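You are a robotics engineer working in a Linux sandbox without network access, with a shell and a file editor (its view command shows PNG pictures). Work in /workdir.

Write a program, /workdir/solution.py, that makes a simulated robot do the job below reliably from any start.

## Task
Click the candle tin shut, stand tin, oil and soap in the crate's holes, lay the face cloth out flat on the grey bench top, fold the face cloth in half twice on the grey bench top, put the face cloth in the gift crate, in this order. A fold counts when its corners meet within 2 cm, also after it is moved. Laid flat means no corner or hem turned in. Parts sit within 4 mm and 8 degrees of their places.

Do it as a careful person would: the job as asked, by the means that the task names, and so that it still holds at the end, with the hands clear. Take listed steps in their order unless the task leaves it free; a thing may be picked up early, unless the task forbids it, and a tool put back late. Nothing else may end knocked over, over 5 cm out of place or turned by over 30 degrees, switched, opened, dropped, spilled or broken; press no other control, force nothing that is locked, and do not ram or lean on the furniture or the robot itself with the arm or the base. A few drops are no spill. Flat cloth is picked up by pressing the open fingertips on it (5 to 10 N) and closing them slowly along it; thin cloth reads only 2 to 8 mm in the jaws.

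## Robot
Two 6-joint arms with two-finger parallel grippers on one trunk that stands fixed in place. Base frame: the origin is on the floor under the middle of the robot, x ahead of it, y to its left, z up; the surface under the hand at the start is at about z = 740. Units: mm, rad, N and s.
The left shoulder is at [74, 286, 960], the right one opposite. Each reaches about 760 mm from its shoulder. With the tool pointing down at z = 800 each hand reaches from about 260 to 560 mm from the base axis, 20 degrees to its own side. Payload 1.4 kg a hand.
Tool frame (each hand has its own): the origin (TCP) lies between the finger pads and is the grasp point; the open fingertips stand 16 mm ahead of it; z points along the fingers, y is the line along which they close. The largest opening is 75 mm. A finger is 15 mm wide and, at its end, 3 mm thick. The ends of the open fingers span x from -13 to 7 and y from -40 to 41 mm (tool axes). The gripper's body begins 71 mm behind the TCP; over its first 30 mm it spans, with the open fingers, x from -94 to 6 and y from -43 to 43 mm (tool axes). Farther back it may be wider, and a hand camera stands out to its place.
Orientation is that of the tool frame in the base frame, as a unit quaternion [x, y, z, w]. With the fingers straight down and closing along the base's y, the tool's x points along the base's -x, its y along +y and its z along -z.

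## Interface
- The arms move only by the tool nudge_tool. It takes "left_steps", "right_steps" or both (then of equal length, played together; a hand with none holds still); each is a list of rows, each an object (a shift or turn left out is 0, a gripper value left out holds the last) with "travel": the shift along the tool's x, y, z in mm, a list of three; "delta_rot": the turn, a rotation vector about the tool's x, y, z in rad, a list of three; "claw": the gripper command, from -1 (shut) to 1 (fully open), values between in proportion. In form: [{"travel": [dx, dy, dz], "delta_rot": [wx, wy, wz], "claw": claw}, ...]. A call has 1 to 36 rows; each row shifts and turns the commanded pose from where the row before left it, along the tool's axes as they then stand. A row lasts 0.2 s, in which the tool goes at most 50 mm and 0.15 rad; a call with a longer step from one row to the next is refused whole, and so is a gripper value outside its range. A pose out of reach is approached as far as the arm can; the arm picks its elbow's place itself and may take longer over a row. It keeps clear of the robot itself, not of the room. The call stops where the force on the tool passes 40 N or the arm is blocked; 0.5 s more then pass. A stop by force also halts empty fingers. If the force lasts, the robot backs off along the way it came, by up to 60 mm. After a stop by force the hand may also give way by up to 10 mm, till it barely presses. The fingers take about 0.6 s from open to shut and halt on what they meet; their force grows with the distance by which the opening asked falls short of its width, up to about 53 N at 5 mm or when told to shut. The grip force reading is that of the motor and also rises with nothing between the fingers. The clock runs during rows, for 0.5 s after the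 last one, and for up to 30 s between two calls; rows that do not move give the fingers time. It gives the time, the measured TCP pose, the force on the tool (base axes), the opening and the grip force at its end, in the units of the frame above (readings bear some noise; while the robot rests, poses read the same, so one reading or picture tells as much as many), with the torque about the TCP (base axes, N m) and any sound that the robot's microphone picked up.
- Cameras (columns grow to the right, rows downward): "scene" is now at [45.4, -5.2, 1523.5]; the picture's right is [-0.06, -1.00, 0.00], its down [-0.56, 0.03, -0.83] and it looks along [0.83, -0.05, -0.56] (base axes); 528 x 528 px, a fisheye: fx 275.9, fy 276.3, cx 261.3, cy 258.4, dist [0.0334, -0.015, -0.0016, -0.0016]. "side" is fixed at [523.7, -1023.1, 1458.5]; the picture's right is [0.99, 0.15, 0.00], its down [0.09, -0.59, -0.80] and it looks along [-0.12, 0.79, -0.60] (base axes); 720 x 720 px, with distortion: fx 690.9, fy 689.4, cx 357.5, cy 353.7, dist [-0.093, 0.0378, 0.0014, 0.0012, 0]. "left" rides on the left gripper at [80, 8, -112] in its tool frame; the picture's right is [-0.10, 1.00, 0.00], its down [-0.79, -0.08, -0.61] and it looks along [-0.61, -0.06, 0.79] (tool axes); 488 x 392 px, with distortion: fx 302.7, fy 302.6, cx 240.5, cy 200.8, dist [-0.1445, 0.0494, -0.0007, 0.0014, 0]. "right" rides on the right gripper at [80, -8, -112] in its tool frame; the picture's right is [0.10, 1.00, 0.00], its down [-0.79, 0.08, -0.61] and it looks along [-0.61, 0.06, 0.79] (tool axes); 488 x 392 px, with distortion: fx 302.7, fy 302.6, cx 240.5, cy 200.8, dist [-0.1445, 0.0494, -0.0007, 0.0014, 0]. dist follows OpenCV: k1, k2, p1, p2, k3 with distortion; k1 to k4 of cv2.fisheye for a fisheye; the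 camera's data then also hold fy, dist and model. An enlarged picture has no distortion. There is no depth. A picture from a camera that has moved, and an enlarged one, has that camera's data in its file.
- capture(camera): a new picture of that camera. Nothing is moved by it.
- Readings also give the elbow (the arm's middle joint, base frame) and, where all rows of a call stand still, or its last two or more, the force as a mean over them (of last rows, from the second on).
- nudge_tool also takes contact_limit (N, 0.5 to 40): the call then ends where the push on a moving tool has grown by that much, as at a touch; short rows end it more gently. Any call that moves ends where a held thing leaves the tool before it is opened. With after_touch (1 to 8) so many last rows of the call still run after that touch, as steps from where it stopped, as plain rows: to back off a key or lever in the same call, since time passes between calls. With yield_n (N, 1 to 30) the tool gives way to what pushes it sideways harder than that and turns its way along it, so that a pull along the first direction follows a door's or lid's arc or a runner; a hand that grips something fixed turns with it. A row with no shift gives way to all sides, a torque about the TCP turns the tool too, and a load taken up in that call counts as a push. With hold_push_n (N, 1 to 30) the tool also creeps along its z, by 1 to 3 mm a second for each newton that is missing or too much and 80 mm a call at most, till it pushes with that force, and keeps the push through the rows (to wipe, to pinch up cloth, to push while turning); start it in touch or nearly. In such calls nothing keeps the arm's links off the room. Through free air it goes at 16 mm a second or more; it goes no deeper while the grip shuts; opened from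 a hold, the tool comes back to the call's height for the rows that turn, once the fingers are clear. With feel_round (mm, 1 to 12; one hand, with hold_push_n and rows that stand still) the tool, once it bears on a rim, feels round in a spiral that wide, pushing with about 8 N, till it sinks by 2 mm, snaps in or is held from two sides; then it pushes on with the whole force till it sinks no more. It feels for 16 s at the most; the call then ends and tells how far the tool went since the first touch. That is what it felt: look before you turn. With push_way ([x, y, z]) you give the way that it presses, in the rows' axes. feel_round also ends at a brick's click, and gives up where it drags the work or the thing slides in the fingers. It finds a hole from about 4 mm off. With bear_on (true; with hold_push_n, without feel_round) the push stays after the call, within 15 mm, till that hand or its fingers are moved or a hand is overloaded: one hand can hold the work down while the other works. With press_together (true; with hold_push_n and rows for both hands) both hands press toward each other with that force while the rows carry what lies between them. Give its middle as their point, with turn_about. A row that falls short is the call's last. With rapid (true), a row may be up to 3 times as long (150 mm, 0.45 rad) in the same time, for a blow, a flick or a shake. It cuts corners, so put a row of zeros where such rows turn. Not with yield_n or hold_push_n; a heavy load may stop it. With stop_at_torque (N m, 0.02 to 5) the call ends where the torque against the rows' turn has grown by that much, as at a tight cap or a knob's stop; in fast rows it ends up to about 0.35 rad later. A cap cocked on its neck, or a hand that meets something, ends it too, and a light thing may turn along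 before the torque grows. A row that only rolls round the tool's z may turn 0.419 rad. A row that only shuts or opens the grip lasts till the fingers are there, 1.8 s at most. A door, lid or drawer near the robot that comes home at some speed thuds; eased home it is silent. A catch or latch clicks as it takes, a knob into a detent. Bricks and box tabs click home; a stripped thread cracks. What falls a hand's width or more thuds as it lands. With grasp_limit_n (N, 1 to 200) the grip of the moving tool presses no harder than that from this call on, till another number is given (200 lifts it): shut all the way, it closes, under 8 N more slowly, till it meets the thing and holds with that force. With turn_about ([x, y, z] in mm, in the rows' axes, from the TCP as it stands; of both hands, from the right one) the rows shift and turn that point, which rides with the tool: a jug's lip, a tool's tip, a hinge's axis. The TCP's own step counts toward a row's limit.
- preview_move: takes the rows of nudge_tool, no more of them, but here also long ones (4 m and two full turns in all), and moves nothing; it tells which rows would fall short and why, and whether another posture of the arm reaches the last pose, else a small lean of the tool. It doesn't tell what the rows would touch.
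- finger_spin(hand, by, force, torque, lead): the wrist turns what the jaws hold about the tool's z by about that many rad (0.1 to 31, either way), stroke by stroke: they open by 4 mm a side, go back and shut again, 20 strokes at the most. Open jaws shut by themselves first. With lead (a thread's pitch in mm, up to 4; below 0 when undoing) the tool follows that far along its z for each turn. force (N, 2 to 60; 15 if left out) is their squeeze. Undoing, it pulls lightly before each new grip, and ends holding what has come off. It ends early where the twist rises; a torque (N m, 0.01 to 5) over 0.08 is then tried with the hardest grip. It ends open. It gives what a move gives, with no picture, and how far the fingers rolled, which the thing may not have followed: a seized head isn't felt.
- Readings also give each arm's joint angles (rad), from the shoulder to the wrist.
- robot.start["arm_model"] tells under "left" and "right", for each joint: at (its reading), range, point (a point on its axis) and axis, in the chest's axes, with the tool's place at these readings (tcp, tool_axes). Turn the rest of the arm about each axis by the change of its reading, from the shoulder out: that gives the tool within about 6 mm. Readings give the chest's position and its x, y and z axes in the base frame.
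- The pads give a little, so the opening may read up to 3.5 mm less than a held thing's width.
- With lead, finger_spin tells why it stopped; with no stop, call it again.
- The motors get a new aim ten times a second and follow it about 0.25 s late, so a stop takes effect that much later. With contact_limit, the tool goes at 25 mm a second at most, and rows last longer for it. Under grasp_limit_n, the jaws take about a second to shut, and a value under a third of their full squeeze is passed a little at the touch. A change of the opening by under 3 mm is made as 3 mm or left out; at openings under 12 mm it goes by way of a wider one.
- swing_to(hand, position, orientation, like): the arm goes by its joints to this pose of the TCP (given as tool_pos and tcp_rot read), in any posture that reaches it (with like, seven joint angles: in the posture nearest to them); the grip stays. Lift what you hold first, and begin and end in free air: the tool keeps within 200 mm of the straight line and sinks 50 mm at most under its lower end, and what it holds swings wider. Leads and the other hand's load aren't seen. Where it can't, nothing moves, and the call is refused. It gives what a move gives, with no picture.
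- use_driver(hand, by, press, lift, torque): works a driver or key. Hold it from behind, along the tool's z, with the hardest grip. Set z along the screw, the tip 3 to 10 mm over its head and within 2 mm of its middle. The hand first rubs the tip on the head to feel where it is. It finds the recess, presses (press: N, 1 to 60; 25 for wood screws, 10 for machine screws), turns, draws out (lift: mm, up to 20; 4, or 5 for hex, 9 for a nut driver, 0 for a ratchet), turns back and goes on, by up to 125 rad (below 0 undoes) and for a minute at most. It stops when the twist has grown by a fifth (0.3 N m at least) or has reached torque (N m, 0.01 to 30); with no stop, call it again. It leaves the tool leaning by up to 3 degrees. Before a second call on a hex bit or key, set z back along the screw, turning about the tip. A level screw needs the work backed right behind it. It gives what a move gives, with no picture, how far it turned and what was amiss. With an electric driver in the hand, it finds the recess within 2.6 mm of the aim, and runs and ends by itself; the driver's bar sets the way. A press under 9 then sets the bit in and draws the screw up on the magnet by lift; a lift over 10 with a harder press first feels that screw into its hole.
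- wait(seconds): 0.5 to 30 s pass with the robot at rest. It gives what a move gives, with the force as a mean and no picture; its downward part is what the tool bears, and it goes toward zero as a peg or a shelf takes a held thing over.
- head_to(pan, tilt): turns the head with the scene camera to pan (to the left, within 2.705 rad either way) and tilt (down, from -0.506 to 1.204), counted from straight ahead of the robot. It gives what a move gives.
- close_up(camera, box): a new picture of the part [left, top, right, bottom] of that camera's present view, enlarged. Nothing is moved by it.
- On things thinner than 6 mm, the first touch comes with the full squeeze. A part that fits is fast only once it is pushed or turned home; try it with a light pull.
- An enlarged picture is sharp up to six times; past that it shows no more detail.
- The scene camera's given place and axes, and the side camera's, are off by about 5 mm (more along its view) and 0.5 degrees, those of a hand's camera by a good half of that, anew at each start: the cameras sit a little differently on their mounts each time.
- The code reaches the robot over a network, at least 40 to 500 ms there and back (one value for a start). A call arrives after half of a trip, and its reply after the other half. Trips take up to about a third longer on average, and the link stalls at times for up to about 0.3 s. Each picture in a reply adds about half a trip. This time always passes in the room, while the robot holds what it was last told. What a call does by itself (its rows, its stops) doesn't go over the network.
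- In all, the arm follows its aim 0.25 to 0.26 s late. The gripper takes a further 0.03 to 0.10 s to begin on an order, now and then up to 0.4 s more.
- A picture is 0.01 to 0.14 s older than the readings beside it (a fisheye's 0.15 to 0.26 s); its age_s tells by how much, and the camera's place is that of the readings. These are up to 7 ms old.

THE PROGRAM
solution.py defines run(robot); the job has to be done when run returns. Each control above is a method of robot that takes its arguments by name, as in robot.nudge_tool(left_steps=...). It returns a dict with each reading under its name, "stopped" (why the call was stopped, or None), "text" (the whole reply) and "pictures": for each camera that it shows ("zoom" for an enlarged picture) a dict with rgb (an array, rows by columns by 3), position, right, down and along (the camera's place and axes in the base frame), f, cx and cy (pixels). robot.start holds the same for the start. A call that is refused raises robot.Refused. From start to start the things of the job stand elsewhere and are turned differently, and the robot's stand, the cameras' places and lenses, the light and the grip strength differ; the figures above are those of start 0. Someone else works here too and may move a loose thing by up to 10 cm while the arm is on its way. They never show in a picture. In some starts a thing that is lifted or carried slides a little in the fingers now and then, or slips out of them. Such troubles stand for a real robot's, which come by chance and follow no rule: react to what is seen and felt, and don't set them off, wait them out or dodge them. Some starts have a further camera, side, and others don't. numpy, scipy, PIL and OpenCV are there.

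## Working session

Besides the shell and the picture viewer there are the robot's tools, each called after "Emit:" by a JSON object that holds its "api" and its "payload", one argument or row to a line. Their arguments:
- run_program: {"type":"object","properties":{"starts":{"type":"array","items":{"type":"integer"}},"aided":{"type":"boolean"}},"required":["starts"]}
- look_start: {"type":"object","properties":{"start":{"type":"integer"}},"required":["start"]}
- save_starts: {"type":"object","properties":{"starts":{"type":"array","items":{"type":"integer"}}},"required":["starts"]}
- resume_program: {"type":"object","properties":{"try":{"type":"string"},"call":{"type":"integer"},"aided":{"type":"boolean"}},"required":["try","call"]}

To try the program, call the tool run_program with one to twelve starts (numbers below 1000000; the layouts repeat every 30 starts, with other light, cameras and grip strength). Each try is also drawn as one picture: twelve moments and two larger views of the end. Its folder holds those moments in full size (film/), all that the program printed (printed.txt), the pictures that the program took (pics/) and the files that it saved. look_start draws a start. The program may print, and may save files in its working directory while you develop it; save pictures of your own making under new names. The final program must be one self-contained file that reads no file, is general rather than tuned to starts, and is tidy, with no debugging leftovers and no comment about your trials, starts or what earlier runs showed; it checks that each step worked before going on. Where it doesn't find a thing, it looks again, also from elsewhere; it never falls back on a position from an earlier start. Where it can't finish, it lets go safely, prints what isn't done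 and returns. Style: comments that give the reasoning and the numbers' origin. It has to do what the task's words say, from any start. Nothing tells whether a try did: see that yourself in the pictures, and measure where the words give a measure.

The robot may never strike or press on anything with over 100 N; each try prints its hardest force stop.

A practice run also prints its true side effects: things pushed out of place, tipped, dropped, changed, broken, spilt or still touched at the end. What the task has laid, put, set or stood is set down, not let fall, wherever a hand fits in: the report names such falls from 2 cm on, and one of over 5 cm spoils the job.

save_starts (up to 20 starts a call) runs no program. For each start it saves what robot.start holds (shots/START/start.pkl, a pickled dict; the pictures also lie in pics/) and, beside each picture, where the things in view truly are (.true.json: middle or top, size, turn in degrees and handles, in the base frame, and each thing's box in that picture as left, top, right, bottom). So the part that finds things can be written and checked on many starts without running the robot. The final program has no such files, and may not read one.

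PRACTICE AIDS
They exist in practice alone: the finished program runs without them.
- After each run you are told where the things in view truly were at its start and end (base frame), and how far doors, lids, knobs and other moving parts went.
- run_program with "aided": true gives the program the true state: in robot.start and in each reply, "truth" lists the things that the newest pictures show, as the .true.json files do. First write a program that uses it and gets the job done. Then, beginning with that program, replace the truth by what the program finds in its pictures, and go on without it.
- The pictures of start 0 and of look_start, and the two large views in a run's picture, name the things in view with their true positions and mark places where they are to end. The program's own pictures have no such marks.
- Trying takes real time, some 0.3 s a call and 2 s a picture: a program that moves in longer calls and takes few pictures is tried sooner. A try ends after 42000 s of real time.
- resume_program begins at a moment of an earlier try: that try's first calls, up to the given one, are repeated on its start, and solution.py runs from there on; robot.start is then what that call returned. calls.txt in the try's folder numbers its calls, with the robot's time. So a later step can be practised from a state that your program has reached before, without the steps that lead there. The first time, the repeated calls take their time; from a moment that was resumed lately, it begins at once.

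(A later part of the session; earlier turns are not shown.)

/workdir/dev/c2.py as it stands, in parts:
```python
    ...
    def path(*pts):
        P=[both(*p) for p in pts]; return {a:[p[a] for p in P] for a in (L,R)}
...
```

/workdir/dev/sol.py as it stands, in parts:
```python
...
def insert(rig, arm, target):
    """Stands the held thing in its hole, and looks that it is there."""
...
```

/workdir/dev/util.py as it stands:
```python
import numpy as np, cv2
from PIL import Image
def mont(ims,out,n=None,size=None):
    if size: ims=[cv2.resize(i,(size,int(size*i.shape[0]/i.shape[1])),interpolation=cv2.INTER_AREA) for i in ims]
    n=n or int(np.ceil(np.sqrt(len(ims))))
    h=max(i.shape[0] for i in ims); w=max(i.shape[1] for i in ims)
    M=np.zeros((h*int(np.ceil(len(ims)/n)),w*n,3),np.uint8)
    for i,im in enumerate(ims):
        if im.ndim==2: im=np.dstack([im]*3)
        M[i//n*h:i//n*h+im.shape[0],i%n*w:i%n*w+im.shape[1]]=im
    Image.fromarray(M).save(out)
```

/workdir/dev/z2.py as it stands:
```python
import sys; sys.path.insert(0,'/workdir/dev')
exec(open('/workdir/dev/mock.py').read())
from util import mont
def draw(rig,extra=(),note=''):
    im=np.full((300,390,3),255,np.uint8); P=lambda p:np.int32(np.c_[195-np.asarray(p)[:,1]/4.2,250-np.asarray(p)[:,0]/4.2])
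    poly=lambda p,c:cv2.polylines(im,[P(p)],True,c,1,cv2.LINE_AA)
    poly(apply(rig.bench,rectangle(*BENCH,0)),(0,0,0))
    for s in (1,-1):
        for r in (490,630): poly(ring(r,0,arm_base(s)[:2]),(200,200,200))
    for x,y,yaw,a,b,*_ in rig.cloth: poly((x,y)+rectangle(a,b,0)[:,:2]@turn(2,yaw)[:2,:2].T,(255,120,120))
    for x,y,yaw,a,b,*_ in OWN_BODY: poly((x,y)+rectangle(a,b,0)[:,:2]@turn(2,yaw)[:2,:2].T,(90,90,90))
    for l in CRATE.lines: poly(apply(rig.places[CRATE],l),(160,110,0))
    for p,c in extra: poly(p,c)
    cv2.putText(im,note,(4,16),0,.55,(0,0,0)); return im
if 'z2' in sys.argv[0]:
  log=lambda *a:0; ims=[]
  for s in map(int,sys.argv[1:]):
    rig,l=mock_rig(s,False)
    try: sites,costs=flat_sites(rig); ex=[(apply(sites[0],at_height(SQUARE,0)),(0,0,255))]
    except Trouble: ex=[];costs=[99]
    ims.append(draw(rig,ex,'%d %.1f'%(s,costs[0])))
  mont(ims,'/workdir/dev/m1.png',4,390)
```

```bash
cd /workdir; sed -n 125,150p runs/037_start85/log.txt | cut -c1-220; echo; grep -n "" runs/037_start68/log.txt | sed -n '/entered oil/,/FILLED/p' | grep -v locate | cut -c1-190 | head -60
```

```text
 335.9 hold tin 0.69 shift [-0.9 -0.5  0.1] lean 2.42 [0.1 0.1 0.1]
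 341.7 hold tin 0.70 shift [ 0.4 -0.5  0.3] lean 1.31 [0.1 0.1 0.1]
 346.1 pushed 2.00 [-0.5  0.9 -5.2] [-1.3 -0.9  0.3] snap
 349.0 trouble the crate is not where it was
 352.9 crate [ 516.1 -377.6  740. ] [-10.7   0. ] 0.90 moved [ 2.4 11.4]
 352.9 transfer tin right [ 345.7 -213.1  794.8] [-64.5  30.9   0. ] -> [ 619.7 -339.5  799.8] [34.3 30.9  0. ] 0.54
 356.7 locate tin [ 345.3 -216.2  742.3] [-109.5    0. ] score 0.95 share 0.63
 362.3 gripped tin 54.70 off [ 0.8 -0.9 -0.4] [ 0.5  0.8 -0.5]
 363.7 hold tin 0.70 shift [ 1.1 -0.6 -0.4] lean 1.40 [0.1 0.1 0.1]
 367.8 hold tin 0.77 shift [-0.9 -1.   0.4] lean 1.12 [0.1 0.1 0.1]
 367.8 seat crate 0.49 shift [-6.1  9.3  0.7] [1.4 0.5]
 376.0 hold tin 0.68 shift [ 0.6 -0.1  0.2] lean 1.40 [0.1 0.1 0.1]
 380.4 pushed 2.00 [-1.3  0.7 -6.1] [0.  0.7 0. ] snap
 383.0 trouble the crate is not where it was
 387.0 crate [ 515.8 -377.7  740. ] [-10.7   0. ] 0.90 moved [-0.3 -0.1]
 387.0 transfer tin right [ 343.3 -213.6  794.8] [-64.8  30.9   0. ] -> [ 619.4 -339.5  799.8] [34.3 30.9  0. ] 0.54
 391.1 locate tin [ 344.4 -218.5  742.5] [-110.3    0. ] score 0.96 share 0.64
 396.6 gripped tin 54.70 off [ 0.1 -1.  -1.3] [1.5 2.1 1.1]
 398.0 hold tin 0.67 shift [ 0.6  0.1 -0.3] lean 1.24 [0.1 0.1 0.1]
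 402.1 hold tin 0.76 shift [-0.9 -0.3  0.1] lean 1.29 [0.1 0.1 0.1]
 402.1 seat crate 0.50 shift [ 1.3  9.2 -0.3] [1.6 0.3]
 404.7 seat crate 0.46 shift [-1.9 12.9  0.2] [2.  0.9]
 404.7   aim [-7.   4.7 -2.5] 4.31
 411.2 hold tin 0.70 shift [0.2 0.3 0.5] lean 1.98 [0.1 0.1 0.1]
 415.6 pushed 2.00 [-1.3  0.9 -6. ] [-1.  -1.1 -0.1] snap
 418.5 trouble the crate is not where it was

71: 166.8 entered oil 4 [-2.2 11.6  3.5] [-0.8 -0.  -1.3] 0.90 [ 2.4 -0.4  3.4]
72: 170.1 seated oil 0.75 [ 1.7  2.6 -0.5] 0.53
73: 176.4 crate [662.  -30.3 740. ] [141.3   0. ] 0.84 moved [-1.4  0.9]
74: 176.4 transfer soap right [ 608.  -264.8  777.6] [35.4 24.1  0. ] -> [282.8  99.1 777.6] [48.6 24.1  0. ] 0.78
76: 187.8 gripped soap 33.10 off [ 1.2  0.7 -1.2] [ 0.8 -0.4  1. ]
77: 189.2 hold soap 0.92 shift [ 0.1  0.3 -0.5] lean 0.28 [0.1 0.2 0.2]
78: 193.2 hold soap 0.65 shift [ 0.3  0.2 -0.4] lean 0.50 [0.1 0.2 0.2]
79: 197.7 pushed 2.00 [-1.2 -0.7 -4.8] [ 0.  -0.3  4.1] snap
80: 206.8 crate [662.2 -30.2 740. ] [141.3   0. ] 0.84 moved [0.2 0.2]
81: 206.8 transfer soap left [286.1 102.8 777.3] [-131.4   30.9    0. ] -> [623.3  85.5 782.3] [-38.7  30.9   0. ] 1.29
83: 220.0 gripped soap 33.10 off [ 1.1 -0.   0.1] [0.3 0.  0.1]
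84: 221.5 hold soap 0.72 shift [-0.6 -0.6 -0.3] lean 0.88 [0.3 0.1 0.2]
85: 225.4 hold soap 0.92 shift [ 0.6 -1.  -1.7] lean 2.96 [0.2 0.1 0.2]
86: 225.4 seat crate 0.90 shift [-0.3  1.2 -1.3] [0.1 0.3]
87: 233.4 hold soap 0.72 shift [-1.9 -0.7  0.8] lean 1.60 [0.2 0.1 0.2]
88: 238.1 pushed 2.00 [-0.1  1.  -4.3] [-0.5  0.1  1. ] snap
89: 240.8 trouble the crate is not where it was
90: 248.4 crate [662.  -30.4 740. ] [141.3   0. ] 0.84 moved [-0.2 -0.2]
92: 248.4 transfer soap left [289.5 105.6 777.3] [-47.2  30.9   0. ] -> [623.1  85.3 782.3] [-38.7  30.9   0. ] 1.20
94: 259.8 gripped soap 33.10 off [ 1.6 -0.5 -0.5] [-0.5  1.2 -0.1]
95: 261.3 hold soap 0.79 shift [ 0.8 -1.3 -0. ] lean 1.00 [0.3 0.1 0.2]
96: 266.0 hold soap 0.92 shift [ 0.1 -0.4 -0.3] lean 1.03 [0.2 0.1 0.2]
97: 266.0 seat crate 0.89 shift [ 0.   1.5 -1.1] [0.1 0.4]
98: 273.1 hold soap 0.68 shift [-0.6 -0.3 -0.3] lean 1.04 [0.3 0.2 0.2]
99: 277.4 pushed 2.00 [-2.1  0.9 -6.2] [-0.8 -0.3  1.4] snap
100: 280.4 trouble the crate is not where it was
101: 285.7 crate [662.2 -30.1 740. ] [141.3   0. ] 0.83 moved [0.2 0.2]
102: 287.8 CLOTH area 0.30 sides [ 81. 250. 100. 188.] true 0.31 [109. 162. 238.  28.] 806.00
103: 287.8 carry [('left', [180.0, 0.0])] [526.2 121.  740. ] [131.6   0. ] -> [193.9 479.2 740. ] [-40.6   0. ] 1.03 rows 64
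104: 305.6 pinch 0 36.00 left [527.7 124.6 756.7] [-48.5   9.5   0.7] off [ 3.4  1.8 -0. ] w 4.20 [-3.1 -0.1  7.8]
105: 328.4 crate [662.  -30.4 740. ] [141.3   0. ] 0.84 moved [-0.2 -0.2]
106: 328.4 transfer soap left [291.  107.2 777.3] [-46.9  30.9   0. ] -> [623.1  85.3 782.3] [-38.7  30.9   0. ] 1.20
108: 339.6 gripped soap 33.10 off [ 1.5  0.6 -0.6] [-0.8  0.2  0.6]
109: 341.1 hold soap 0.76 shift [ 0.4 -1.2 -0.9] lean 1.03 [0.3 0.1 0.2]
110: 345.6 hold soap 0.91 shift [ 0.2 -0.1 -1.1] lean 1.62 [0.2 0.1 0.2]
111: 345.6 seat crate 0.89 shift [-0.6  0.2 -1.3] [-0.1  0.3]
112: 348.4 seat crate 0.57 shift [-5.6  2.  -2.7] [0.  0.4]
113: 348.4   aim [ 1.3 -2.   2.6] -1.42
114: 349.7 seat crate 0.76 shift [ 0.6 -2.7 -0.6] [-0.2  0.3]
115: 349.7   aim [ 6.9 -5.8  4. ] -2.90
116: 351.0 seat crate 0.75 shift [ 0.4 -2.6 -0.9] [-0.1  0.2]
117: 351.0   aim [ 6.2 -2.4  2.5] -0.04
118: 358.2 entered soap 1 [0. 0. 0.] [-6.2  1.9 16. ] 0.40 [-0.1  0.5  3.4]
119: 360.0 hold soap 0.82 shift [-1.6  1.  -0.1] lean 1.69 [0.3 0.1 0.2]
120: 360.0 seat crate 0.87 shift [ 0.6  0.7 -0.9] [0.  0.4]
121: 362.6 seat crate 0.73 shift [-5.4  0.4 -4.1] [0.1 0.2]
122: 362.6   aim [-4.4 -2.6 -0.9] -4.05
123: 364.2 seat crate 0.70 shift [-1.8 -1.9 -2.3] [-0.1  0.6]
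124: 364.2   aim [0.3 0.1 0.1] 0.24
125: 371.5 entered soap 1 [0. 0. 0.] [-1.2  0.  17. ] 0.44 [-0.8 -0.1  3.1]
126: 373.2 hold soap 0.83 shift [-1.2 -0.2 -0.2] lean 0.42 [0.3 0.1 0.2]
127: 373.2 seat crate 0.87 shift [ 0.3  1.1 -0. ] [0.  0.4]
128: 375.7 seat crate 0.49 shift [-13.1  14.   -3.9] [-0.1  3.3]
129: 375.7   aim [-9.5  8.5 -9. ] 4.70
130: 377.2 seat crate 0.79 shift [ 0.   1.1 -1.2] [0.1 0.3]
131: 377.2   aim [-2.2 -4.7 -3.6] -5.22
132: 378.5 seat crate 0.75 shift [ 1.1 -3.3 -0.3] [-0.3  0.4]
133: 378.5   aim [ 4.1 -6.1  2.1] -4.22
134: 386.8 entered soap 1 [0. 0. 0.] [-0.8  1.5 15.2] 0.76 [-0.4 -0.4  4.6]
135: 388.5 hold soap 0.75 shift [-2.5  0.7 -1.9] lean 0.99 [0.3 0.2 0.2]
```

```bash
cd /workdir; grep -n "" runs/037_start85/log.txt | sed -n '/ 731.1 entered/,/FILLED/p' | cut -c1-170 | head -30; for s in 68 84 79; do echo "== $s"; grep "drag\|wall\|trouble\|stop\|room\|CYCLE" runs/037_start$s/log.txt | cut -c1-230 | head -32; done
```

```text
259: 731.1 entered tin 4 [ 4.   6.8 -7.2] [ 7.3  1.  26.7] 2.01 [ 1.3 -2.2  0.7]
260: 732.9 hold tin 0.73 shift [-0.6 -0.5  0.4] lean 2.28 [0.1 0.1 0.1]
261: 732.9 seat crate 0.53 shift [ 2.1 17.4 -2.2] [3.4 0.8]
262: 735.6 seat crate 0.48 shift [-9.9 13.8  1.9] [2.5 0.5]
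263: 735.6   aim [-10.7  -0.7  -1.8] -0.89
264: 742.8 entered tin 4 [  5.5   0.3 -10.5] [ 8.3 -2.1 25.2] 2.13 [ 0.  -0.3  1.7]
265: 744.5 hold tin 0.70 shift [-0.7 -0.3  0.5] lean 2.60 [0.1 0.1 0.1]
266: 744.5 seat crate 0.53 shift [ 9.5 10.4  4. ] [1.9 1.2]
267: 751.0 hold tin 0.79 shift [-0.3 -0.  -0.3] lean 0.97 [0.1 0.1 0.1]
268: 755.3 pushed 2.00 [-2.2 -0.7 -6.7] [ 0.2  0.  -0.3] snap
269: 757.9 trouble the crate is not where it was
270: 762.7 crate [ 512.8 -366.4  740. ] [-7.5  0. ] 0.89 moved [-3.9  4.4]
271: 762.7 in hole tin 0.23 0.03
272: 773.7 locate tin [ 588.6 -298.2  740. ] [0. 0.] score 0.04
273: 773.7 locate tin [ 630.6 -292.4  767.7] [ -0.  90. 180.] score 0.09
274: 782.6 CLOTH area 0.46 sides [121. 278. 109. 278.] true 0.44 [ 87. 272. 123. 199.] 782.00
275: 782.6 carry [('left', [0.0, 0.0])] [288.2 297.7 740. ] [34.2  0. ] -> [354.8 253.2 740. ] [-35.1   0. ] 0.91 rows 73
276: 792.0 pinch 0 36.00 left [287.  294.8 756. ] [34.3 -0.7 -0.8] off [-1.3 -3.2  0. ] w 4.10 [ 0.7 -0.3 10. ]
277: 812.5 trouble the tin is nowhere to be seen
278: 812.5 CHECKPOINT filled call 547
279: 812.5 FILLED 3822.28
== 68
 240.8 trouble the crate is not where it was
 280.4 trouble the crate is not where it was
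 409.8 trouble the soap did not go into its place
 466.7 CYCLE 0 1943.06
 468.7 room inf 4.48
 468.7 drag right [ 593.8 -102.5  781.8] [-38.7  31.5   0. ] [662.1 -30.4 740. ] [141.3   0. ] -> [ 600.6 -183.8  740. ] [136.4   0. ] 6.93
 480.2    stop: stopped in row 2 (right hand): the force on the tool changed by as much as was asked; the  [('right', 0, '[ 594.3 -100.5  796.6] [-38.6  31.8   0.4]', [0.44, 1.257, 0.0, 0.583, 1.033, 2.066, 1.093], np.float64(4.98
 482.9 trouble the fingers met something at the crate's wall
 488.9 room inf 4.49
 488.9 drag right [ 594.  -102.3  781.8] [-38.7  31.5   0. ] [662.4 -30.2 740. ] [141.3   0. ] -> [ 600.9 -183.6  740. ] [136.4   0. ] 6.94
 503.0 wall 5.90 [-2.8 -1.1  0. ]
 507.3 dragged 5.90 [0.1 2.6 0.6] [ 600.4 -180.2  740.1] [136.7   0.7]
 515.1 room inf 3.53
 515.1 trouble the crate cannot be slid to a better place
 520.7 room inf 3.53
 563.1 room inf 3.53
 563.1 drag right [ 498.6 -214.7  781. ] [-43.1   0.    0. ] [ 601.7 -175.5  740. ] [136.9   0. ] -> [ 592.7 -178.6  740. ] [137.4   0. ] 5.96
 574.5    stop: stopped in row 2 (right hand): the force on the tool changed by as much as was asked; the  [('right', 0, '[ 497.6 -213.2  795.2] [-43.   -0.5   0.2]', [0.12, 0.935, 0.0, 1.199, 1.012, 1.571, 0.92], np.float64(5.925
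 577.3 trouble the fingers met something at the crate's wall
 689.6    stop: stopped in row 2 (left hand): the held thing left the tool; the commanded pose is now the  [('left', 0, '[434.6 163.6 765.4] [ 2.8 -0.4  0. ]', [0.309, 0.888, 0.0, 1.424, 0.874, 1.564, 0.412], np.float64(-16.807749
 761.9 drag 62.02
 884.8 CYCLE 1 4711.31
 892.1 room inf 3.53
 892.1 trouble the crate cannot be slid to a better place
 896.3 room inf 3.53
 900.2 trouble the cloth cannot be moved out of the way
 910.7 room inf 3.53
 910.7 drag right [ 498.6 -214.6  781. ] [-43.1   0.    0. ] [ 601.8 -175.5  740. ] [136.9   0. ] -> [ 592.8 -178.5  740. ] [137.4   0. ] 5.96
 919.8    stop: stopped in row 2 (right hand): the force on the tool changed by as much as was asked; the  [('right', 0, '[ 499.2 -212.9  795.1] [-43.2  -0.    0.4]', [0.122, 0.935, 0.0, 1.199, 1.009, 1.576, 0.925], np.float64(4.5
 922.6 trouble the fingers met something at the crate's wall
 927.2 room inf 3.53
 927.2 drag right [ 498.6 -214.6  781. ] [-43.1   0.    0. ] [ 601.8 -175.5  740. ] [136.9   0. ] -> [ 592.7 -178.5  740. ] [137.4   0. ] 5.96
== 84
 199.3 drag right [ 703.1 -182.2  779.6] [25.2 51.6  0. ] [719.7 -20.8 740. ] [-64.8   0. ] -> [ 655.  -157.7  740. ] [-130.7    0. ] 4.70
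 214.0 wall 5.70 [ 1.3 -0.2  1.6]
 219.2 dragged 5.70 [ 1.9  1.8 -0.9] [ 655.7 -156.9  739.8] [-130.9    0.3]
 348.6 CYCLE 0 1362.87
 350.7 room 8.88 3.87
 350.7 trouble the crate cannot be slid to a better place
 354.6 room 8.88 3.87
 406.2 room 8.88 3.87
 450.4 drag 0
 513.1 trouble no hand can carry the folded cloth to the crate
 513.1 CYCLE 1 2486.89
 517.1 room 8.88 3.87
 573.1 room 8.88 3.87
 573.1 drag right [ 547.  -128.6  782.1] [49.8 17.2  0. ] [ 657.1 -151.6  740. ] [-130.2    0. ] -> [ 619.1 -137.3  740. ] [-64.6   0. ] 7.06
 586.7 wall 5.70 [-0.1  0.6  2.7]
 590.3 dragged 5.70 [-3.2  0.3  1.3] [ 622.1 -138.7  739.8] [-65.2   0.2]
 593.1    stop:  [('right', 1, '[ 557.  -231.6  820.6] [117.1  17.   -0.8]', [0.103, 1.218, 0.0, 0.534, 1.546, 1.253, -1.939], np.float64(24.546593815465954))]
 600.2 room 6.26 1.63
 600.2 drag right [ 535.4 -181.9  781. ] [-66.1   0.    0. ] [ 626.  -141.8  740. ] [-66.1   0. ] -> [ 611.  -190.5  740. ] [-45.3   0. ] 4.43
 613.5 wall 5.70 [-1.   0.6  1.4]
 616.7 dragged 5.70 [4.  1.1 1.6] [ 615.7 -190.8  741.5] [-45.9   0.8]
 624.8 room 4.33 1.69
 646.0    stop: stopped in row 9 (left hand): the held thing left the tool; the commanded pose is now the  [('left', 0, '[ 395.7   27.8 1017.2] [ 14.5   7.9 -10.4]', [0.602, 0.553, 0.0, 0.965, 1.388, 1.522, 0.846], np.float64(175.
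 653.0 trouble the cloth slipped out
 675.1    stop: stopped in row 2 (left hand): the held thing left the tool; the commanded pose is now the  [('left', 0, '[320.8  -2.4 767.4] [-114.9   -0.6    0.2]', [0.965, 0.789, 0.0, 1.604, 0.744, 1.546, -1.04], np.float64(-15.
 722.9    gather stop: stopped in row 8 (left hand): the held thing left the tool; the commanded pose is now the measured o ['[355.1  71.2 761.4] [-90.   -0.8  -0.2]']
 779.4    stop: stopped in row 23 (left hand): the held thing left the tool; the commanded pose is now the [('left', 0, '[ 471.5   81.4 1158.7] [-116.7    0.7   35.7]', [0.613, 0.396, 0.0, 0.775, 1.344, 1.614, -1.443], np.float64(
 789.2 trouble the cloth slipped out
 880.4 drag 55.84
 950.0 drag right [542.8 -67.7 782.1] [43.2 17.2  0. ] [ 616.1 -189.4  740. ] [-46.8   0. ] -> [ 579.8 -141.3  740. ] [-49.9   0. ] 2.23
 963.1 wall 5.70 [-0.3 -0.1  0.6]
 965.6 dragged 5.70 [6.  0.4 3.1] [ 583.1 -141.9  741.7] [-49.6   0.4]
== 79
 233.6 CYCLE 0 914.85
 235.4 room inf 3.18
 235.4 trouble the crate cannot be slid to a better place
 238.6 room inf 3.18
 279.3 room inf 3.18
 279.3 trouble there is no room on the bench for the cloth within both hands' reach
 279.3 CYCLE 1 1447.84
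 282.2 room inf 3.18
 323.2 room inf 3.18
 323.2 trouble there is no room on the bench for the cloth within both hands' reach
 323.2 CYCLE 2 1774.31
 326.9 room inf 3.18
 345.9    stop: stopped in row 2 (left hand): the held thing left the tool; the commanded pose is now the  [('left', 0, '[163.7 533.2 778.7] [-177.    -0.3    0.1]', [-1.319, 0.25, 0.0, 2.477, 0.431, 1.56, 1.791], np.float64(-15.4
 384.9 room inf 3.18
 384.9 trouble there is no room on the bench for the cloth within both hands' reach
 384.9 CYCLE 3 2330.63
 388.3 room inf 3.18
 433.7 room inf 3.18
 433.7 trouble there is no room on the bench for the cloth within both hands' reach
 433.7 CYCLE 4 2767.44
 437.6 room inf 3.18
 457.3    stop: stopped in row 12 (left hand): the held thing left the tool; the commanded pose is now the [('left', 0, '[ 353.8  519.1 1081.2] [ 0.  17.2 11.5]', [-0.572, 0.243, 0.0, 1.159, 1.398, 1.578, -0.628], np.float64(144.0
 464.5 trouble the cloth slipped out
 470.4 room inf 3.18
 470.4 trouble there is no room on the bench for the cloth within both hands' reach
```

```bash
cd /workdir; python3 - <<'E'
import sys,glob; sys.path.insert(0,'/workdir/dev')
from util import *
import re
calls=open('/workdir/runs/037_start85/calls.txt').read().splitlines()
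sel=[c for c in calls if 744<float(c.split()[1])<764]; print(sel)
F=[]
for c in sel:
    F+=glob.glob('/workdir/runs/037_start85/pics/%03d_*.png'%int(c.split()[0]))
calls=open('/workdir/runs/037_start68/calls.txt').read().splitlines()
D=sorted(glob.glob('/workdir/runs/037_start68/dbg/*crate.jpg'))
ims=[np.array(Image.open(f).convert('RGB')) for f in F]
for f in D:
    im=cv2.imread(f)
    if im.shape[:2]==(392,488) and int(f.split('/')[-1][:3])>150 and len(ims)<12: ims.append(im[...,::-1]); print(f)
mont(ims,'/workdir/dev/m1.png',4,460)
E
```

```text
['511 744.5 s nudge_tool', '512 744.6 s close_up', '513 745.0 s close_up', '514 747.0 s nudge_tool', '515 747.1 s close_up', '516 748.5 s nudge_tool', '517 751.0 s nudge_tool', '518 751.1 s close_up', '519 753.2 s nudge_tool', '520 755.3 s nudge_tool', '521 756.3 s nudge_tool', '522 757.9 s nudge_tool', '523 761.6 s nudge_tool', '524 762.7 s wait', '525 762.8 s close_up', '526 763.5 s capture', '527 763.9 s close_up']
/workdir/runs/037_start68/dbg/153_crate.jpg
/workdir/runs/037_start68/dbg/155_crate.jpg
/workdir/runs/037_start68/dbg/160_crate.jpg
/workdir/runs/037_start68/dbg/179_crate.jpg
/workdir/runs/037_start68/dbg/181_crate.jpg
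/workdir/runs/037_start68/dbg/183_crate.jpg
```

View /workdir/dev/m1.png

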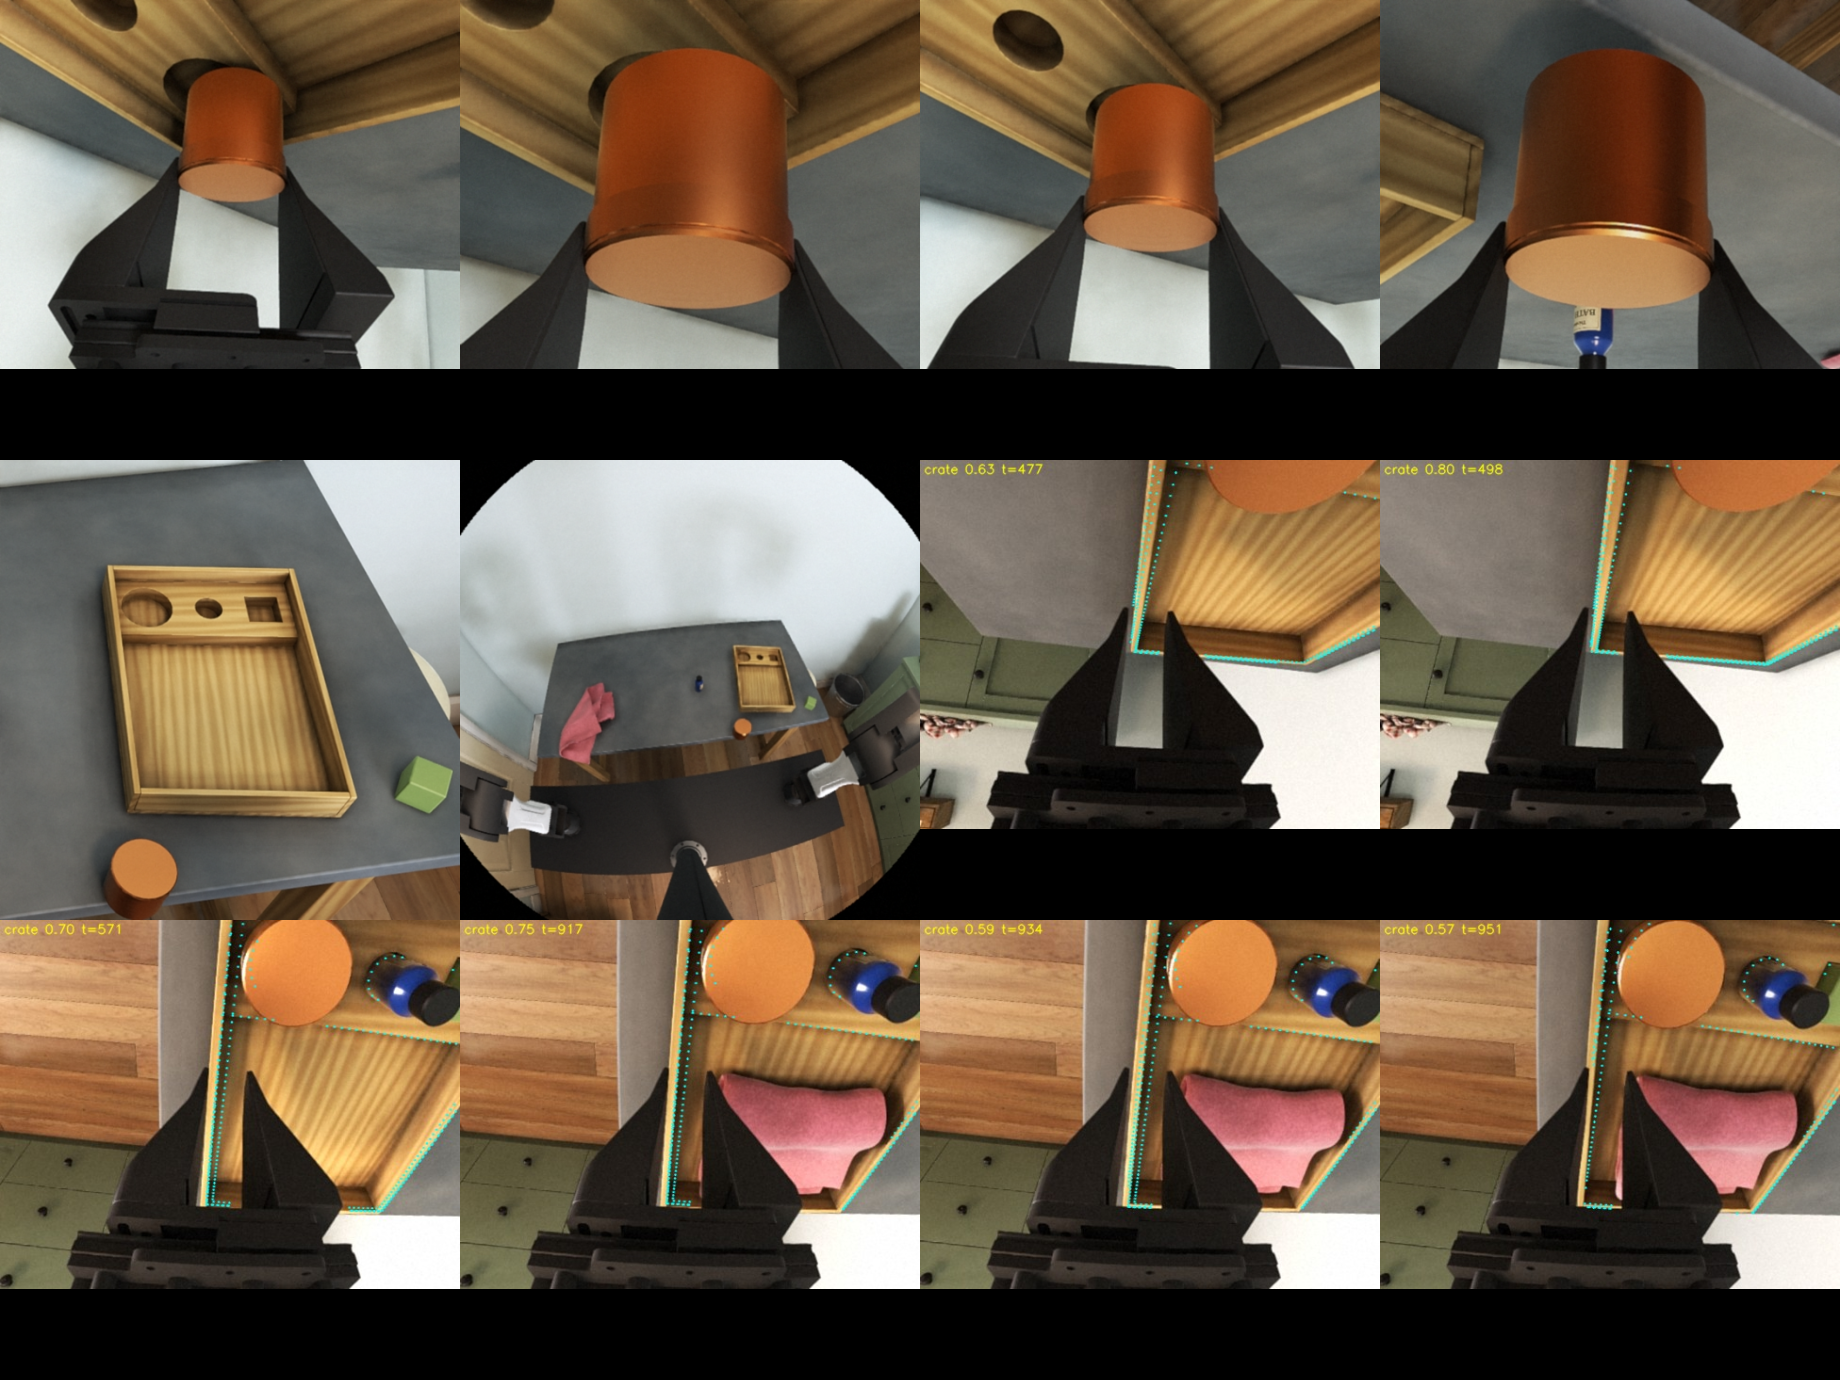

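```bash
cd /workdir; cat src/65_laying.py; sed -n '/FILLED/,$p' runs/037_start79/log.txt | cut -c1-180 | head -24
```

```text
# ---------------------------------------------------- laying the cloth flat
SQUARE = [(-15, -150), (285, -150), (285, 150), (-15, 150)]        # the flat cloth, from its held hem
HEMS = at_height(along_loop(np.array(SQUARE, float), 30)[0], 10)
HANDY = np.array([400.0, 80.0])     # where both hands reach the flat cloth best
INSET = 13.0            # a pinch this far from a hem has its outer finger on the bench beside it
UNROLL = (12, 3, 4)     # the drift with which such a pinch is let go
APART = (0, 14, 0)


def folding_costs(rig, middles):
    """What it costs the two hands to fold a cloth along the x of frames at its middle. It may come
    to lie 20 mm off, so they keep well away from the robot's body."""
    total = abs(yaw_of(middles) + 0.1) * 1.2
    for arm, (x, free) in product(rig.arms, ((-130, 0.0), (115, 1.0))):
        options = [holding(arm, middles, (x, 132 * arm.side), R, free, 0.0, 0.08) for R, _ in closing_along(0)]
        total = total + np.min([cost + np.maximum(32 - arm.leeway(T), 0) ** 2 / 200 for T, cost in options], 0)
    return total


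def can_lay(rig, sites):
    """On which of the sites two hands can lay a hem down, clear of the wall, the robot and each other."""
    frames, left = stations(sites, [(325, 330), (0, 2)]), np.sign(sites[:, 1, 1])[:, None, None]
    options = []
    for arm in rig.arms:
        options.append([holding(arm, frames, left * (0, 132 * arm.side), R, 1.0, 0.6, 0.16) for R, _ in closing_along(0)])
        for T, cost in options[-1]:
            cost[(gap(arm.body(T, 38.0), [rig.wall()]) < (9, WALL_ROOM + 2)) | (arm.leeway(T) < 9)] = np.inf
    return np.any([(np.isfinite(a + b) & (apart(rig.arms[0], A, rig.arms[1], B, 38.0) > 9)).all(-1)
                   for (A, a), (B, b) in product(*options)], 0)


def flat_sites(rig, but=()):
    """Places for the flat cloth, and their costs: those of folding it there, away from the robot."""
    sites = free_sites(rig, SQUARE, [(350, -150), (350, 150)], HANDY, but=but)
    middles = apply(sites, [(135, 0, 0)])[:, 0]
    yaws = wrap(yaw_of(sites) + 0.3, QUARTER) - 0.3
    costs = folding_costs(rig, standing(middles, yaws)) + norm(middles[:, :2] - HANDY) / 100
    costs += np.maximum(70 - distance(apply(sites, HEMS), rig.things(but)).min(-1), 0) / 30
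    best = np.argsort(costs)[:np.isfinite(costs).sum()]
    best = best[np.unique(np.geomspace(1, len(best), 700).astype(int) - 1)] if len(best) else best
    best = best[can_lay(rig, sites[best])] if len(best) else best
    if not len(best):
        raise NoWay("there is no room on the bench for the cloth within both hands' reach")
    return sites[best], costs[best]


def corner_spot(corner, hem, reach):
    """Where to pinch a corner, next to its edge `hem`, with fingertips that stand within `reach`."""
    inward = np.array([-hem[1], hem[0]]) * (1 if hem is corner.first else -1)
    if corner.angle < 1.1:          # a narrow tip is simply taken between the fingers
        return corner.xy + (reach + 8) * hem + 12 * inward
    return corner.xy + reach * (hem / np.tan(min(corner.angle, 2.0) / 2) + inward)


def hem_pairs(outline):
    """Pairs of corners with what may be a hem between them, each with its merit. One of them may
    be turned under: that still opens the cloth far enough to show a better hem."""
    pairs = []
    for a, b in permutations(outline.corners, 2):
        length, edge = norm(b.xy - a.xy), outline.edge(a.index, b.index)
        bow = abs(cross2(edge - a.xy, unit(b.xy - a.xy))).max()
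        if CLOTH - 90 < length < CLOTH + 15 and bow < 38:
            merit = np.clip(sorted((a.merit, b.merit)), -1, 2.5) @ (0.6, 0.4)
            if outline.area > 0.8 * CLOTH ** 2:
                merit -= abs(a.angle - QUARTER) + abs(b.angle - QUARTER)
            pairs.append((merit - bow / 25 - max(CLOTH - 15 - length, 0) / 50, a, b))
    return pairs


def plan_hem_lay(rig, outline, a, b, sites, costs, across=0.2):
    """Both hands take a hem by its corners, let the cloth hang and draw it out over the bench."""
    opening = 38.0 if outline.area > 0.8 * CLOTH ** 2 else 33.0
    spots = [corner_spot(a, a.first, opening / 2 + 5), corner_spot(b, b.second, opening / 2 + 5)]
    start = standing(np.mean(spots, 0), bearing(spots[1] - spots[0]) + QUARTER)
    half = norm(spots[1] - spots[0]) / 2
    # The ridge that a pinch raises takes some cloth; wrinkles in the hem give some back.
    wide = half - 8 + np.clip((CLOTH - norm(b.xy - a.xy)) / 2, 0, 6)
    grips = closing_along(0) + closing_along(QUARTER, across)       # it buckles badly on the bias
    pinches = [Pinch((0, side * half), (0, side * wide), grips, opening) for side in (1, -1)]
    # The hands travel farther than they sink, so that the cloth is drawn taut behind them.
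    lay = [(325, 330), (320, 285), (265, 240), (185, 160), (110, 82), (55, 30), (22, 10), (0, 2)]
    return plan_carry(rig, start, pinches, [(5, 40), (60, 180), (90, 320)],
                      sites, costs + 0.5 * (sites[:, 0, 0] > 0), lay, 0.6)


def plan_turn_over(rig, a, b, sites, costs):
    """Takes a hem of the open cloth and lays it out upside down. The hem's flap then lies on top,
    where it unrolls by itself, and the next hem to be taken is the other one."""
    start = edge_frame(a.xy, b.xy) @ pose([INSET, 0, 0])
    half = norm(b.xy - a.xy) / 2 - 16
    pinches = [Pinch((0, side * half), (0, side * (half + 2)), closing_along(0), 36.0) for side in (1, -1)]
    lay = [(-315, 320), (-310, 275), (-255, 230), (-178, 155), (-105, 82), (-52, 36), (-20, 20), (0, 14)]
    sites = sites @ pose([29, 0, 0], turn(2, np.pi))
    return plan_carry(rig, start, pinches, [(5, 40), (50, 180), (60, 315)],
                      sites, costs + 0.5 * swerve(start, sites), lay, 0.3)


def plan_corner_lay(rig, corner, home, askew, clearance=22):
    """One hand lets the cloth hang from a corner. Drawn out sideways from there it lies doubled
    along its diagonal, as a triangle with two hems free."""
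    inward = unit(corner.first + corner.second)
    start = standing(corner.xy + 29 * inward, bearing(inward))
    grips = closing_along(QUARTER, askew) + closing_along(QUARTER / 2, 0.5) + closing_along(-QUARTER / 2, 0.5)
    plans = []
    for side in (1, -1):        # the side of the track on which the triangle's apex comes to lie
        sites = free_sites(rig, [(-20, 0), (255, 125 * side), (385, -135 * side)], [(440, -70), (440, 70)], home, clearance)
        costs = norm(apply(sites, [(200, 0, 0)])[:, 0, :2] - home) / 100 + 1 - side * sites[:, :2, 1] @ unit(home)
        best, yaw = np.argsort(costs)[:200], -side * QUARTER
        lay = [(420, 410, yaw), (420, 350, yaw), (330, 220, yaw), (220, 110, 0.9 * yaw), (100, 35, 0.7 * yaw), (0, 8, 0.5 * yaw)]
        plans.append(plan_carry(rig, start, [Pinch((0, 0), (0, 0), grips, 36.0)],
                                [(5, 40), (60, 200), (100, 400)], sites[best], costs[best], lay))
    return cheapest(plans)


def plan_fetch(rig, outline, home):
    """Where no corner is to be had, as in the crate, one hand takes the cloth by its middle and
    sets it down in the open. The fingertips begin above a stack of four layers."""
    start = standing(outline.centre, yaw_of(rig.places[CRATE]), TABLE + 17)
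    sites = free_sites(rig, rectangle(100, 100, 0)[:, :2], [(140, -60), (140, 60)], home)
    costs = norm(sites[:, :2, 3] - home) / 100 + 0.2 * swerve(start, sites)
    best = np.argsort(costs)[:200]
    return plan_carry(rig, start, [Pinch((0, 0), (0, 0), tilted_along(0) + tilted_along(QUARTER), 65.0)],
                      [(0, 40), (0, 270)], sites[best], costs[best], [(60, 280), (50, 110), (0, 30)])


def smooth_corners(rig, outline):
    """Strokes the ends of the shortest hem apart, where pinches have left it wrinkled."""
    k = np.argmin(outline.sides)
    points = np.roll(outline.rim[outline.quad], -k, 0)
    for corner, other, beyond in (points[[0, 1, 3]], points[[1, 0, 2]]):
        out = unit(corner - other)
        stroke(rig, corner - 14 * out + 12 * unit(beyond - corner), out * ((CLOTH - outline.sides[k]) / 2 + 4), LAYER)


def lay_flat(rig, anew=False):
    """Lays the cloth out again and again until it is seen to lie flat: by a hem if one shows, else
    by a corner. With `anew` it is laid out at least once."""
    sites, costs = flat_sites(rig)
    home, last, stuck, area = apply(sites[0], (135, 0, 0))[:2], np.zeros(2), 0, 0.0
    smoothed, missed = anew, False
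    for k in range(16):
        outline = look_at_cloth(rig)
        if outline.lies_flat() and k >= anew:
            return outline
        budget()  #D
        smoothed = not smoothed and outline.lies_flat(40)
        stuck = stuck + 1 if abs(outline.area - area) < 0.08 * CLOTH ** 2 else 0
        area, carry = outline.area, None
        with rig.attempt():
            if smoothed:
                smooth_corners(rig, outline)
                continue
            opened, drift = area > 0.8 * CLOTH ** 2, APART
            pairs = [(merit + rig.chance.normal(0, 0.1 + 0.2 * min(stuck, 2)) - 2 * (norm((a.xy + b.xy) / 2 - last) < 90), a, b)
                     for merit, a, b in hem_pairs(outline)]
            for merit, a, b in sorted(pairs, key=lambda pair: -pair[0])[:4]:
                if carry is None and opened and merit > -1.3:
                    carry = plan_turn_over(rig, a, b, sites, costs)
                    drift = UNROLL if carry else drift
                    log("turn over", a.xy, b.xy, merit, bool(carry))  #D
                if carry is None and merit > -1.3 and (stuck < 2 or opened):
                    carry = plan_hem_lay(rig, outline, a, b, sites, costs)
                    log("hem", a.xy, b.xy, merit, bool(carry))  #D
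            # Hung from any point, the cloth's lowest point is a real corner: so the far end comes next.
            for corner in sorted(outline.corners, key=lambda c: rig.chance.normal(0, 0.2) - c.merit + 2 * (norm(c.xy - last) < 60))[:5]:
                if carry is None:
                    carry, stuck = plan_corner_lay(rig, corner, home, 1.0 * missed), 0
                    log("corner", corner.xy, corner.merit, bool(carry))  #D
            carry = carry or plan_fetch(rig, outline, home)
            if carry is None:
                break
            log_carry(carry)  #D
            carry.run().let_go(drift)
            last = carry.site[:2, 3]
        missed = bool(rig.trouble) and not missed
    raise Trouble("the cloth would not lie flat")
 233.6 FILLED 914.85
 233.6 CYCLE 0 914.85
 235.4 crate [555.1 303.9 740. ] [-57.9   0. ] 0.95 moved [0. 0.]
 235.4 room inf 3.18
 235.4 trouble the crate cannot be slid to a better place
 238.6 crate [555.1 303.9 740. ] [-57.9   0. ] 0.95 moved [0. 0.]
 238.6 room inf 3.18
 241.9 CLOTH area 0.28 sides [129. 247.  25. 210.] true 0.24 [ 98. 152. 224.  77.] 808.00
 241.9 carry [('left', [135.0, 0.0])] [297.6 372.7 740. ] [-31.6   0. ] -> [437.5 521.7 740. ] [156.6   0. ] 0.93 rows 74
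 249.7 pinch 0 36.00 left [304.7 374.4 773.3] [104.3  -0.1  -1.3] off [ 7.4  1.8 17.3] w 8.10 [-0.2  2.3  9.4]
 279.3 crate [555.1 303.9 740. ] [-57.9   0. ] 0.94 moved [-0. -0.]
 279.3 room inf 3.18
 279.3 trouble there is no room on the bench for the cloth within both hands' reach
 279.3 CYCLE 1 1447.84
 282.2 crate [555.1 303.9 740. ] [-57.9   0. ] 0.92 moved [0. 0.]
 282.2 room inf 3.18
 284.8 CLOTH area 0.35 sides [230.  33. 300. 156.] true 0.35 [195.  55. 244.  32.] 782.00
 284.8 carry [('left', [180.0, 0.0])] [461.4 528.8 740. ] [159.5   0. ] -> [ 34.9 526.1 740. ] [15.9  0. ] 0.64 rows 68
 300.0 pinch 0 36.00 left [459.6 529.7 761.7] [-20.5  -0.8   0.4] off [-1.9  1.1  5.7] w 4.10 [ 1.6 -0.6  9.3]
 323.2 crate [555.1 303.9 740. ] [-57.9   0. ] 0.92 moved [ 0. -0.]
 323.2 room inf 3.18
 323.2 trouble there is no room on the bench for the cloth within both hands' reach
 323.2 CYCLE 2 1774.31
 326.9 crate [555.1 303.9 740. ] [-57.9   0. ] 0.93 moved [-0.  0.]
```

```bash
cd /workdir; cat dev/f5.py | head -60; python3 - <<'E'
import sys,glob; sys.path.insert(0,'/workdir/dev')
from util import *
ims=[]
for s in (79,68,84):
    F=sorted(glob.glob(f'/workdir/runs/037_start{s}/pics/*_scene.png'))
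    for f in (F[2],F[len(F)//3],F[len(F)//2],F[-1]): ims.append(np.array(Image.open(f).convert('RGB'))[90:400,50:480])
mont(ims,'/workdir/dev/m1.png',4,460)
E
```

```text
import sys; sys.path.insert(0,'/workdir/dev')
exec(open('/workdir/dev/f4.py').read())
from util import mont
import re
exec(open('/workdir/dev/z2.py').read().split("from util import mont")[1].split("if 'z2'")[0])
look_round=lambda *a:0; log=lambda *a:0; ims=[]
def heap(rig,l):
    c=l['cloth']; C=np.array(c['own_corners'])[:,:2]; P=np.vstack([C,ring(85,0,c['centre'][:2])[:,:2]])
    o=Outline.__new__(Outline); o.rim=along_loop(cv2.convexHull(P.astype(np.float32))[:,0].astype(float)[::1],2.)[0]; o.centre=o.rim.mean(0); return o.solids()
class Got(BaseException): pass
def watch(rig,carry,*a): raise Got(carry)
def clear_cloth(rig): out.append('CLEAR'); rig.cloth=[]
for s in eval(sys.argv[1]):
    rig,l=mock_rig(s,True); t=time.time(); out=[]; ex=[(apply(l[CRATE],CRATE.lines[0]),(200,200,120))]
    try:
        if len(rig.places)<5: rig,l=mock_rig(s,False)
        else: rigid(rig); out=[o for o in out if 'SLIDE' in o]+['max tilt %d'%max(int(re.search(r' [lr](\d+)/',o)[1]) for o in out if 'SLIDE' not in o)]
        rig.cloth=heap(rig,l); c=room_costs(rig,rig.places[CRATE][None])[0]; out.append('room %.1f'%c)
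        make_room(rig); sites,costs=flat_sites(rig); m=apply(sites[0],(135,0,0))[:2]; yaw=wrap(yaw_of(sites[0])+.3,QUARTER)-.3; ex.append((apply(sites[0],HEMS),(0,0,255)))
        out.append('flat %s %.0f %.1f'%(ints(m),np.degrees(yaw),costs[0])); F=standing(m,yaw); cs=apply(F,at_height([(-148,148),(-148,-148),(148,-148),(148,148)],0))[:,:2]
        a,b,c,d=cs; ahead=F[:2,0]; room = min((apply(inv(rig.bench), at_height([a + d, b + c], 0) / 2)[:, 0].min() + BENCH[0] - 30) / (ahead @ rig.bench[:2, 0]), (c + d)[0] / 2 - 75 - 450)
        carry,drag=next(((cy,dr) for dr in list(np.arange(min(room,130),25,-25))+[0] for cy in [plan_first_fold(rig,cs,dr,-7.5)] if cy),(None,0))
        tl=lambda cy:' '.join('%s%.0f/%.0f'%(a.name[0],*np.degrees(tool_angles(h.R))[:2]) for a,h in cy.holds.items())+' %.2f'%cy.cost
        if not carry: raise Trouble('no fold 1')
        out.append('f1 drag %.0f %s'%(drag,tl(carry))); cs=np.array([c,c,d-9*F[:2,1],d])-(drag+11)*ahead
        P=apply(F,at_height([(-148,148),(-148,-148),(148,-148),(148,148)],0))[:,:2]; K=[Corner(P[k],unit(P[k-3]-P[k]),unit(P[k-1]-P[k]),QUARTER,2,0) for k in range(4)]; o=type('o',(),dict(area=CLOTH**2))
        0 and out.append('hem '+' '.join('%.1f'%c.cost if c else '-' for k in range(4) for c in [plan_hem_lay(rig,o,K[k],K[k-3],sites,costs)])+' turn '+' '.join('%.1f'%c.cost if c else '-' for k in range(4) for c in [plan_turn_over(rig,K[k],K[k-3],sites,costs)]))
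        carry,stack=plan_second_fold(rig,cs); out.append('f2 '+tl(carry)); rig.cloth=[solid(standing(stack.corners.mean(0)-75*stack.axes.sum(0),bearing(stack.axes[0])),(-78,78),(-78,78),(0,35))]
        try: stow(rig,stack)
        except Got as g: carry=g.args[0]
        out.append('st '+tl(carry))
        o=type('o',(),dict(centre=apply(rig.places[CRATE],BAY)[:2])); f=plan_fetch(rig,o,m); out.append('fetch '+(tl(f) if f else 'NONE'))
        if carry: ex.append((apply(carry.site,rectangle(75,75,0,(26,-8))),(0,160,0))); ex.append((apply(carry.start,rectangle(75,75,0,(20,-8))),(0,160,0)))
    except Trouble as e: out.append('TROUBLE %s'%e)
    print(s,' | '.join(out),'%.0f s'%(time.time()-t),flush=True); ims.append(draw(rig,ex,str(s)))
mont(ims,'/workdir/dev/m1.png',5,310)
```

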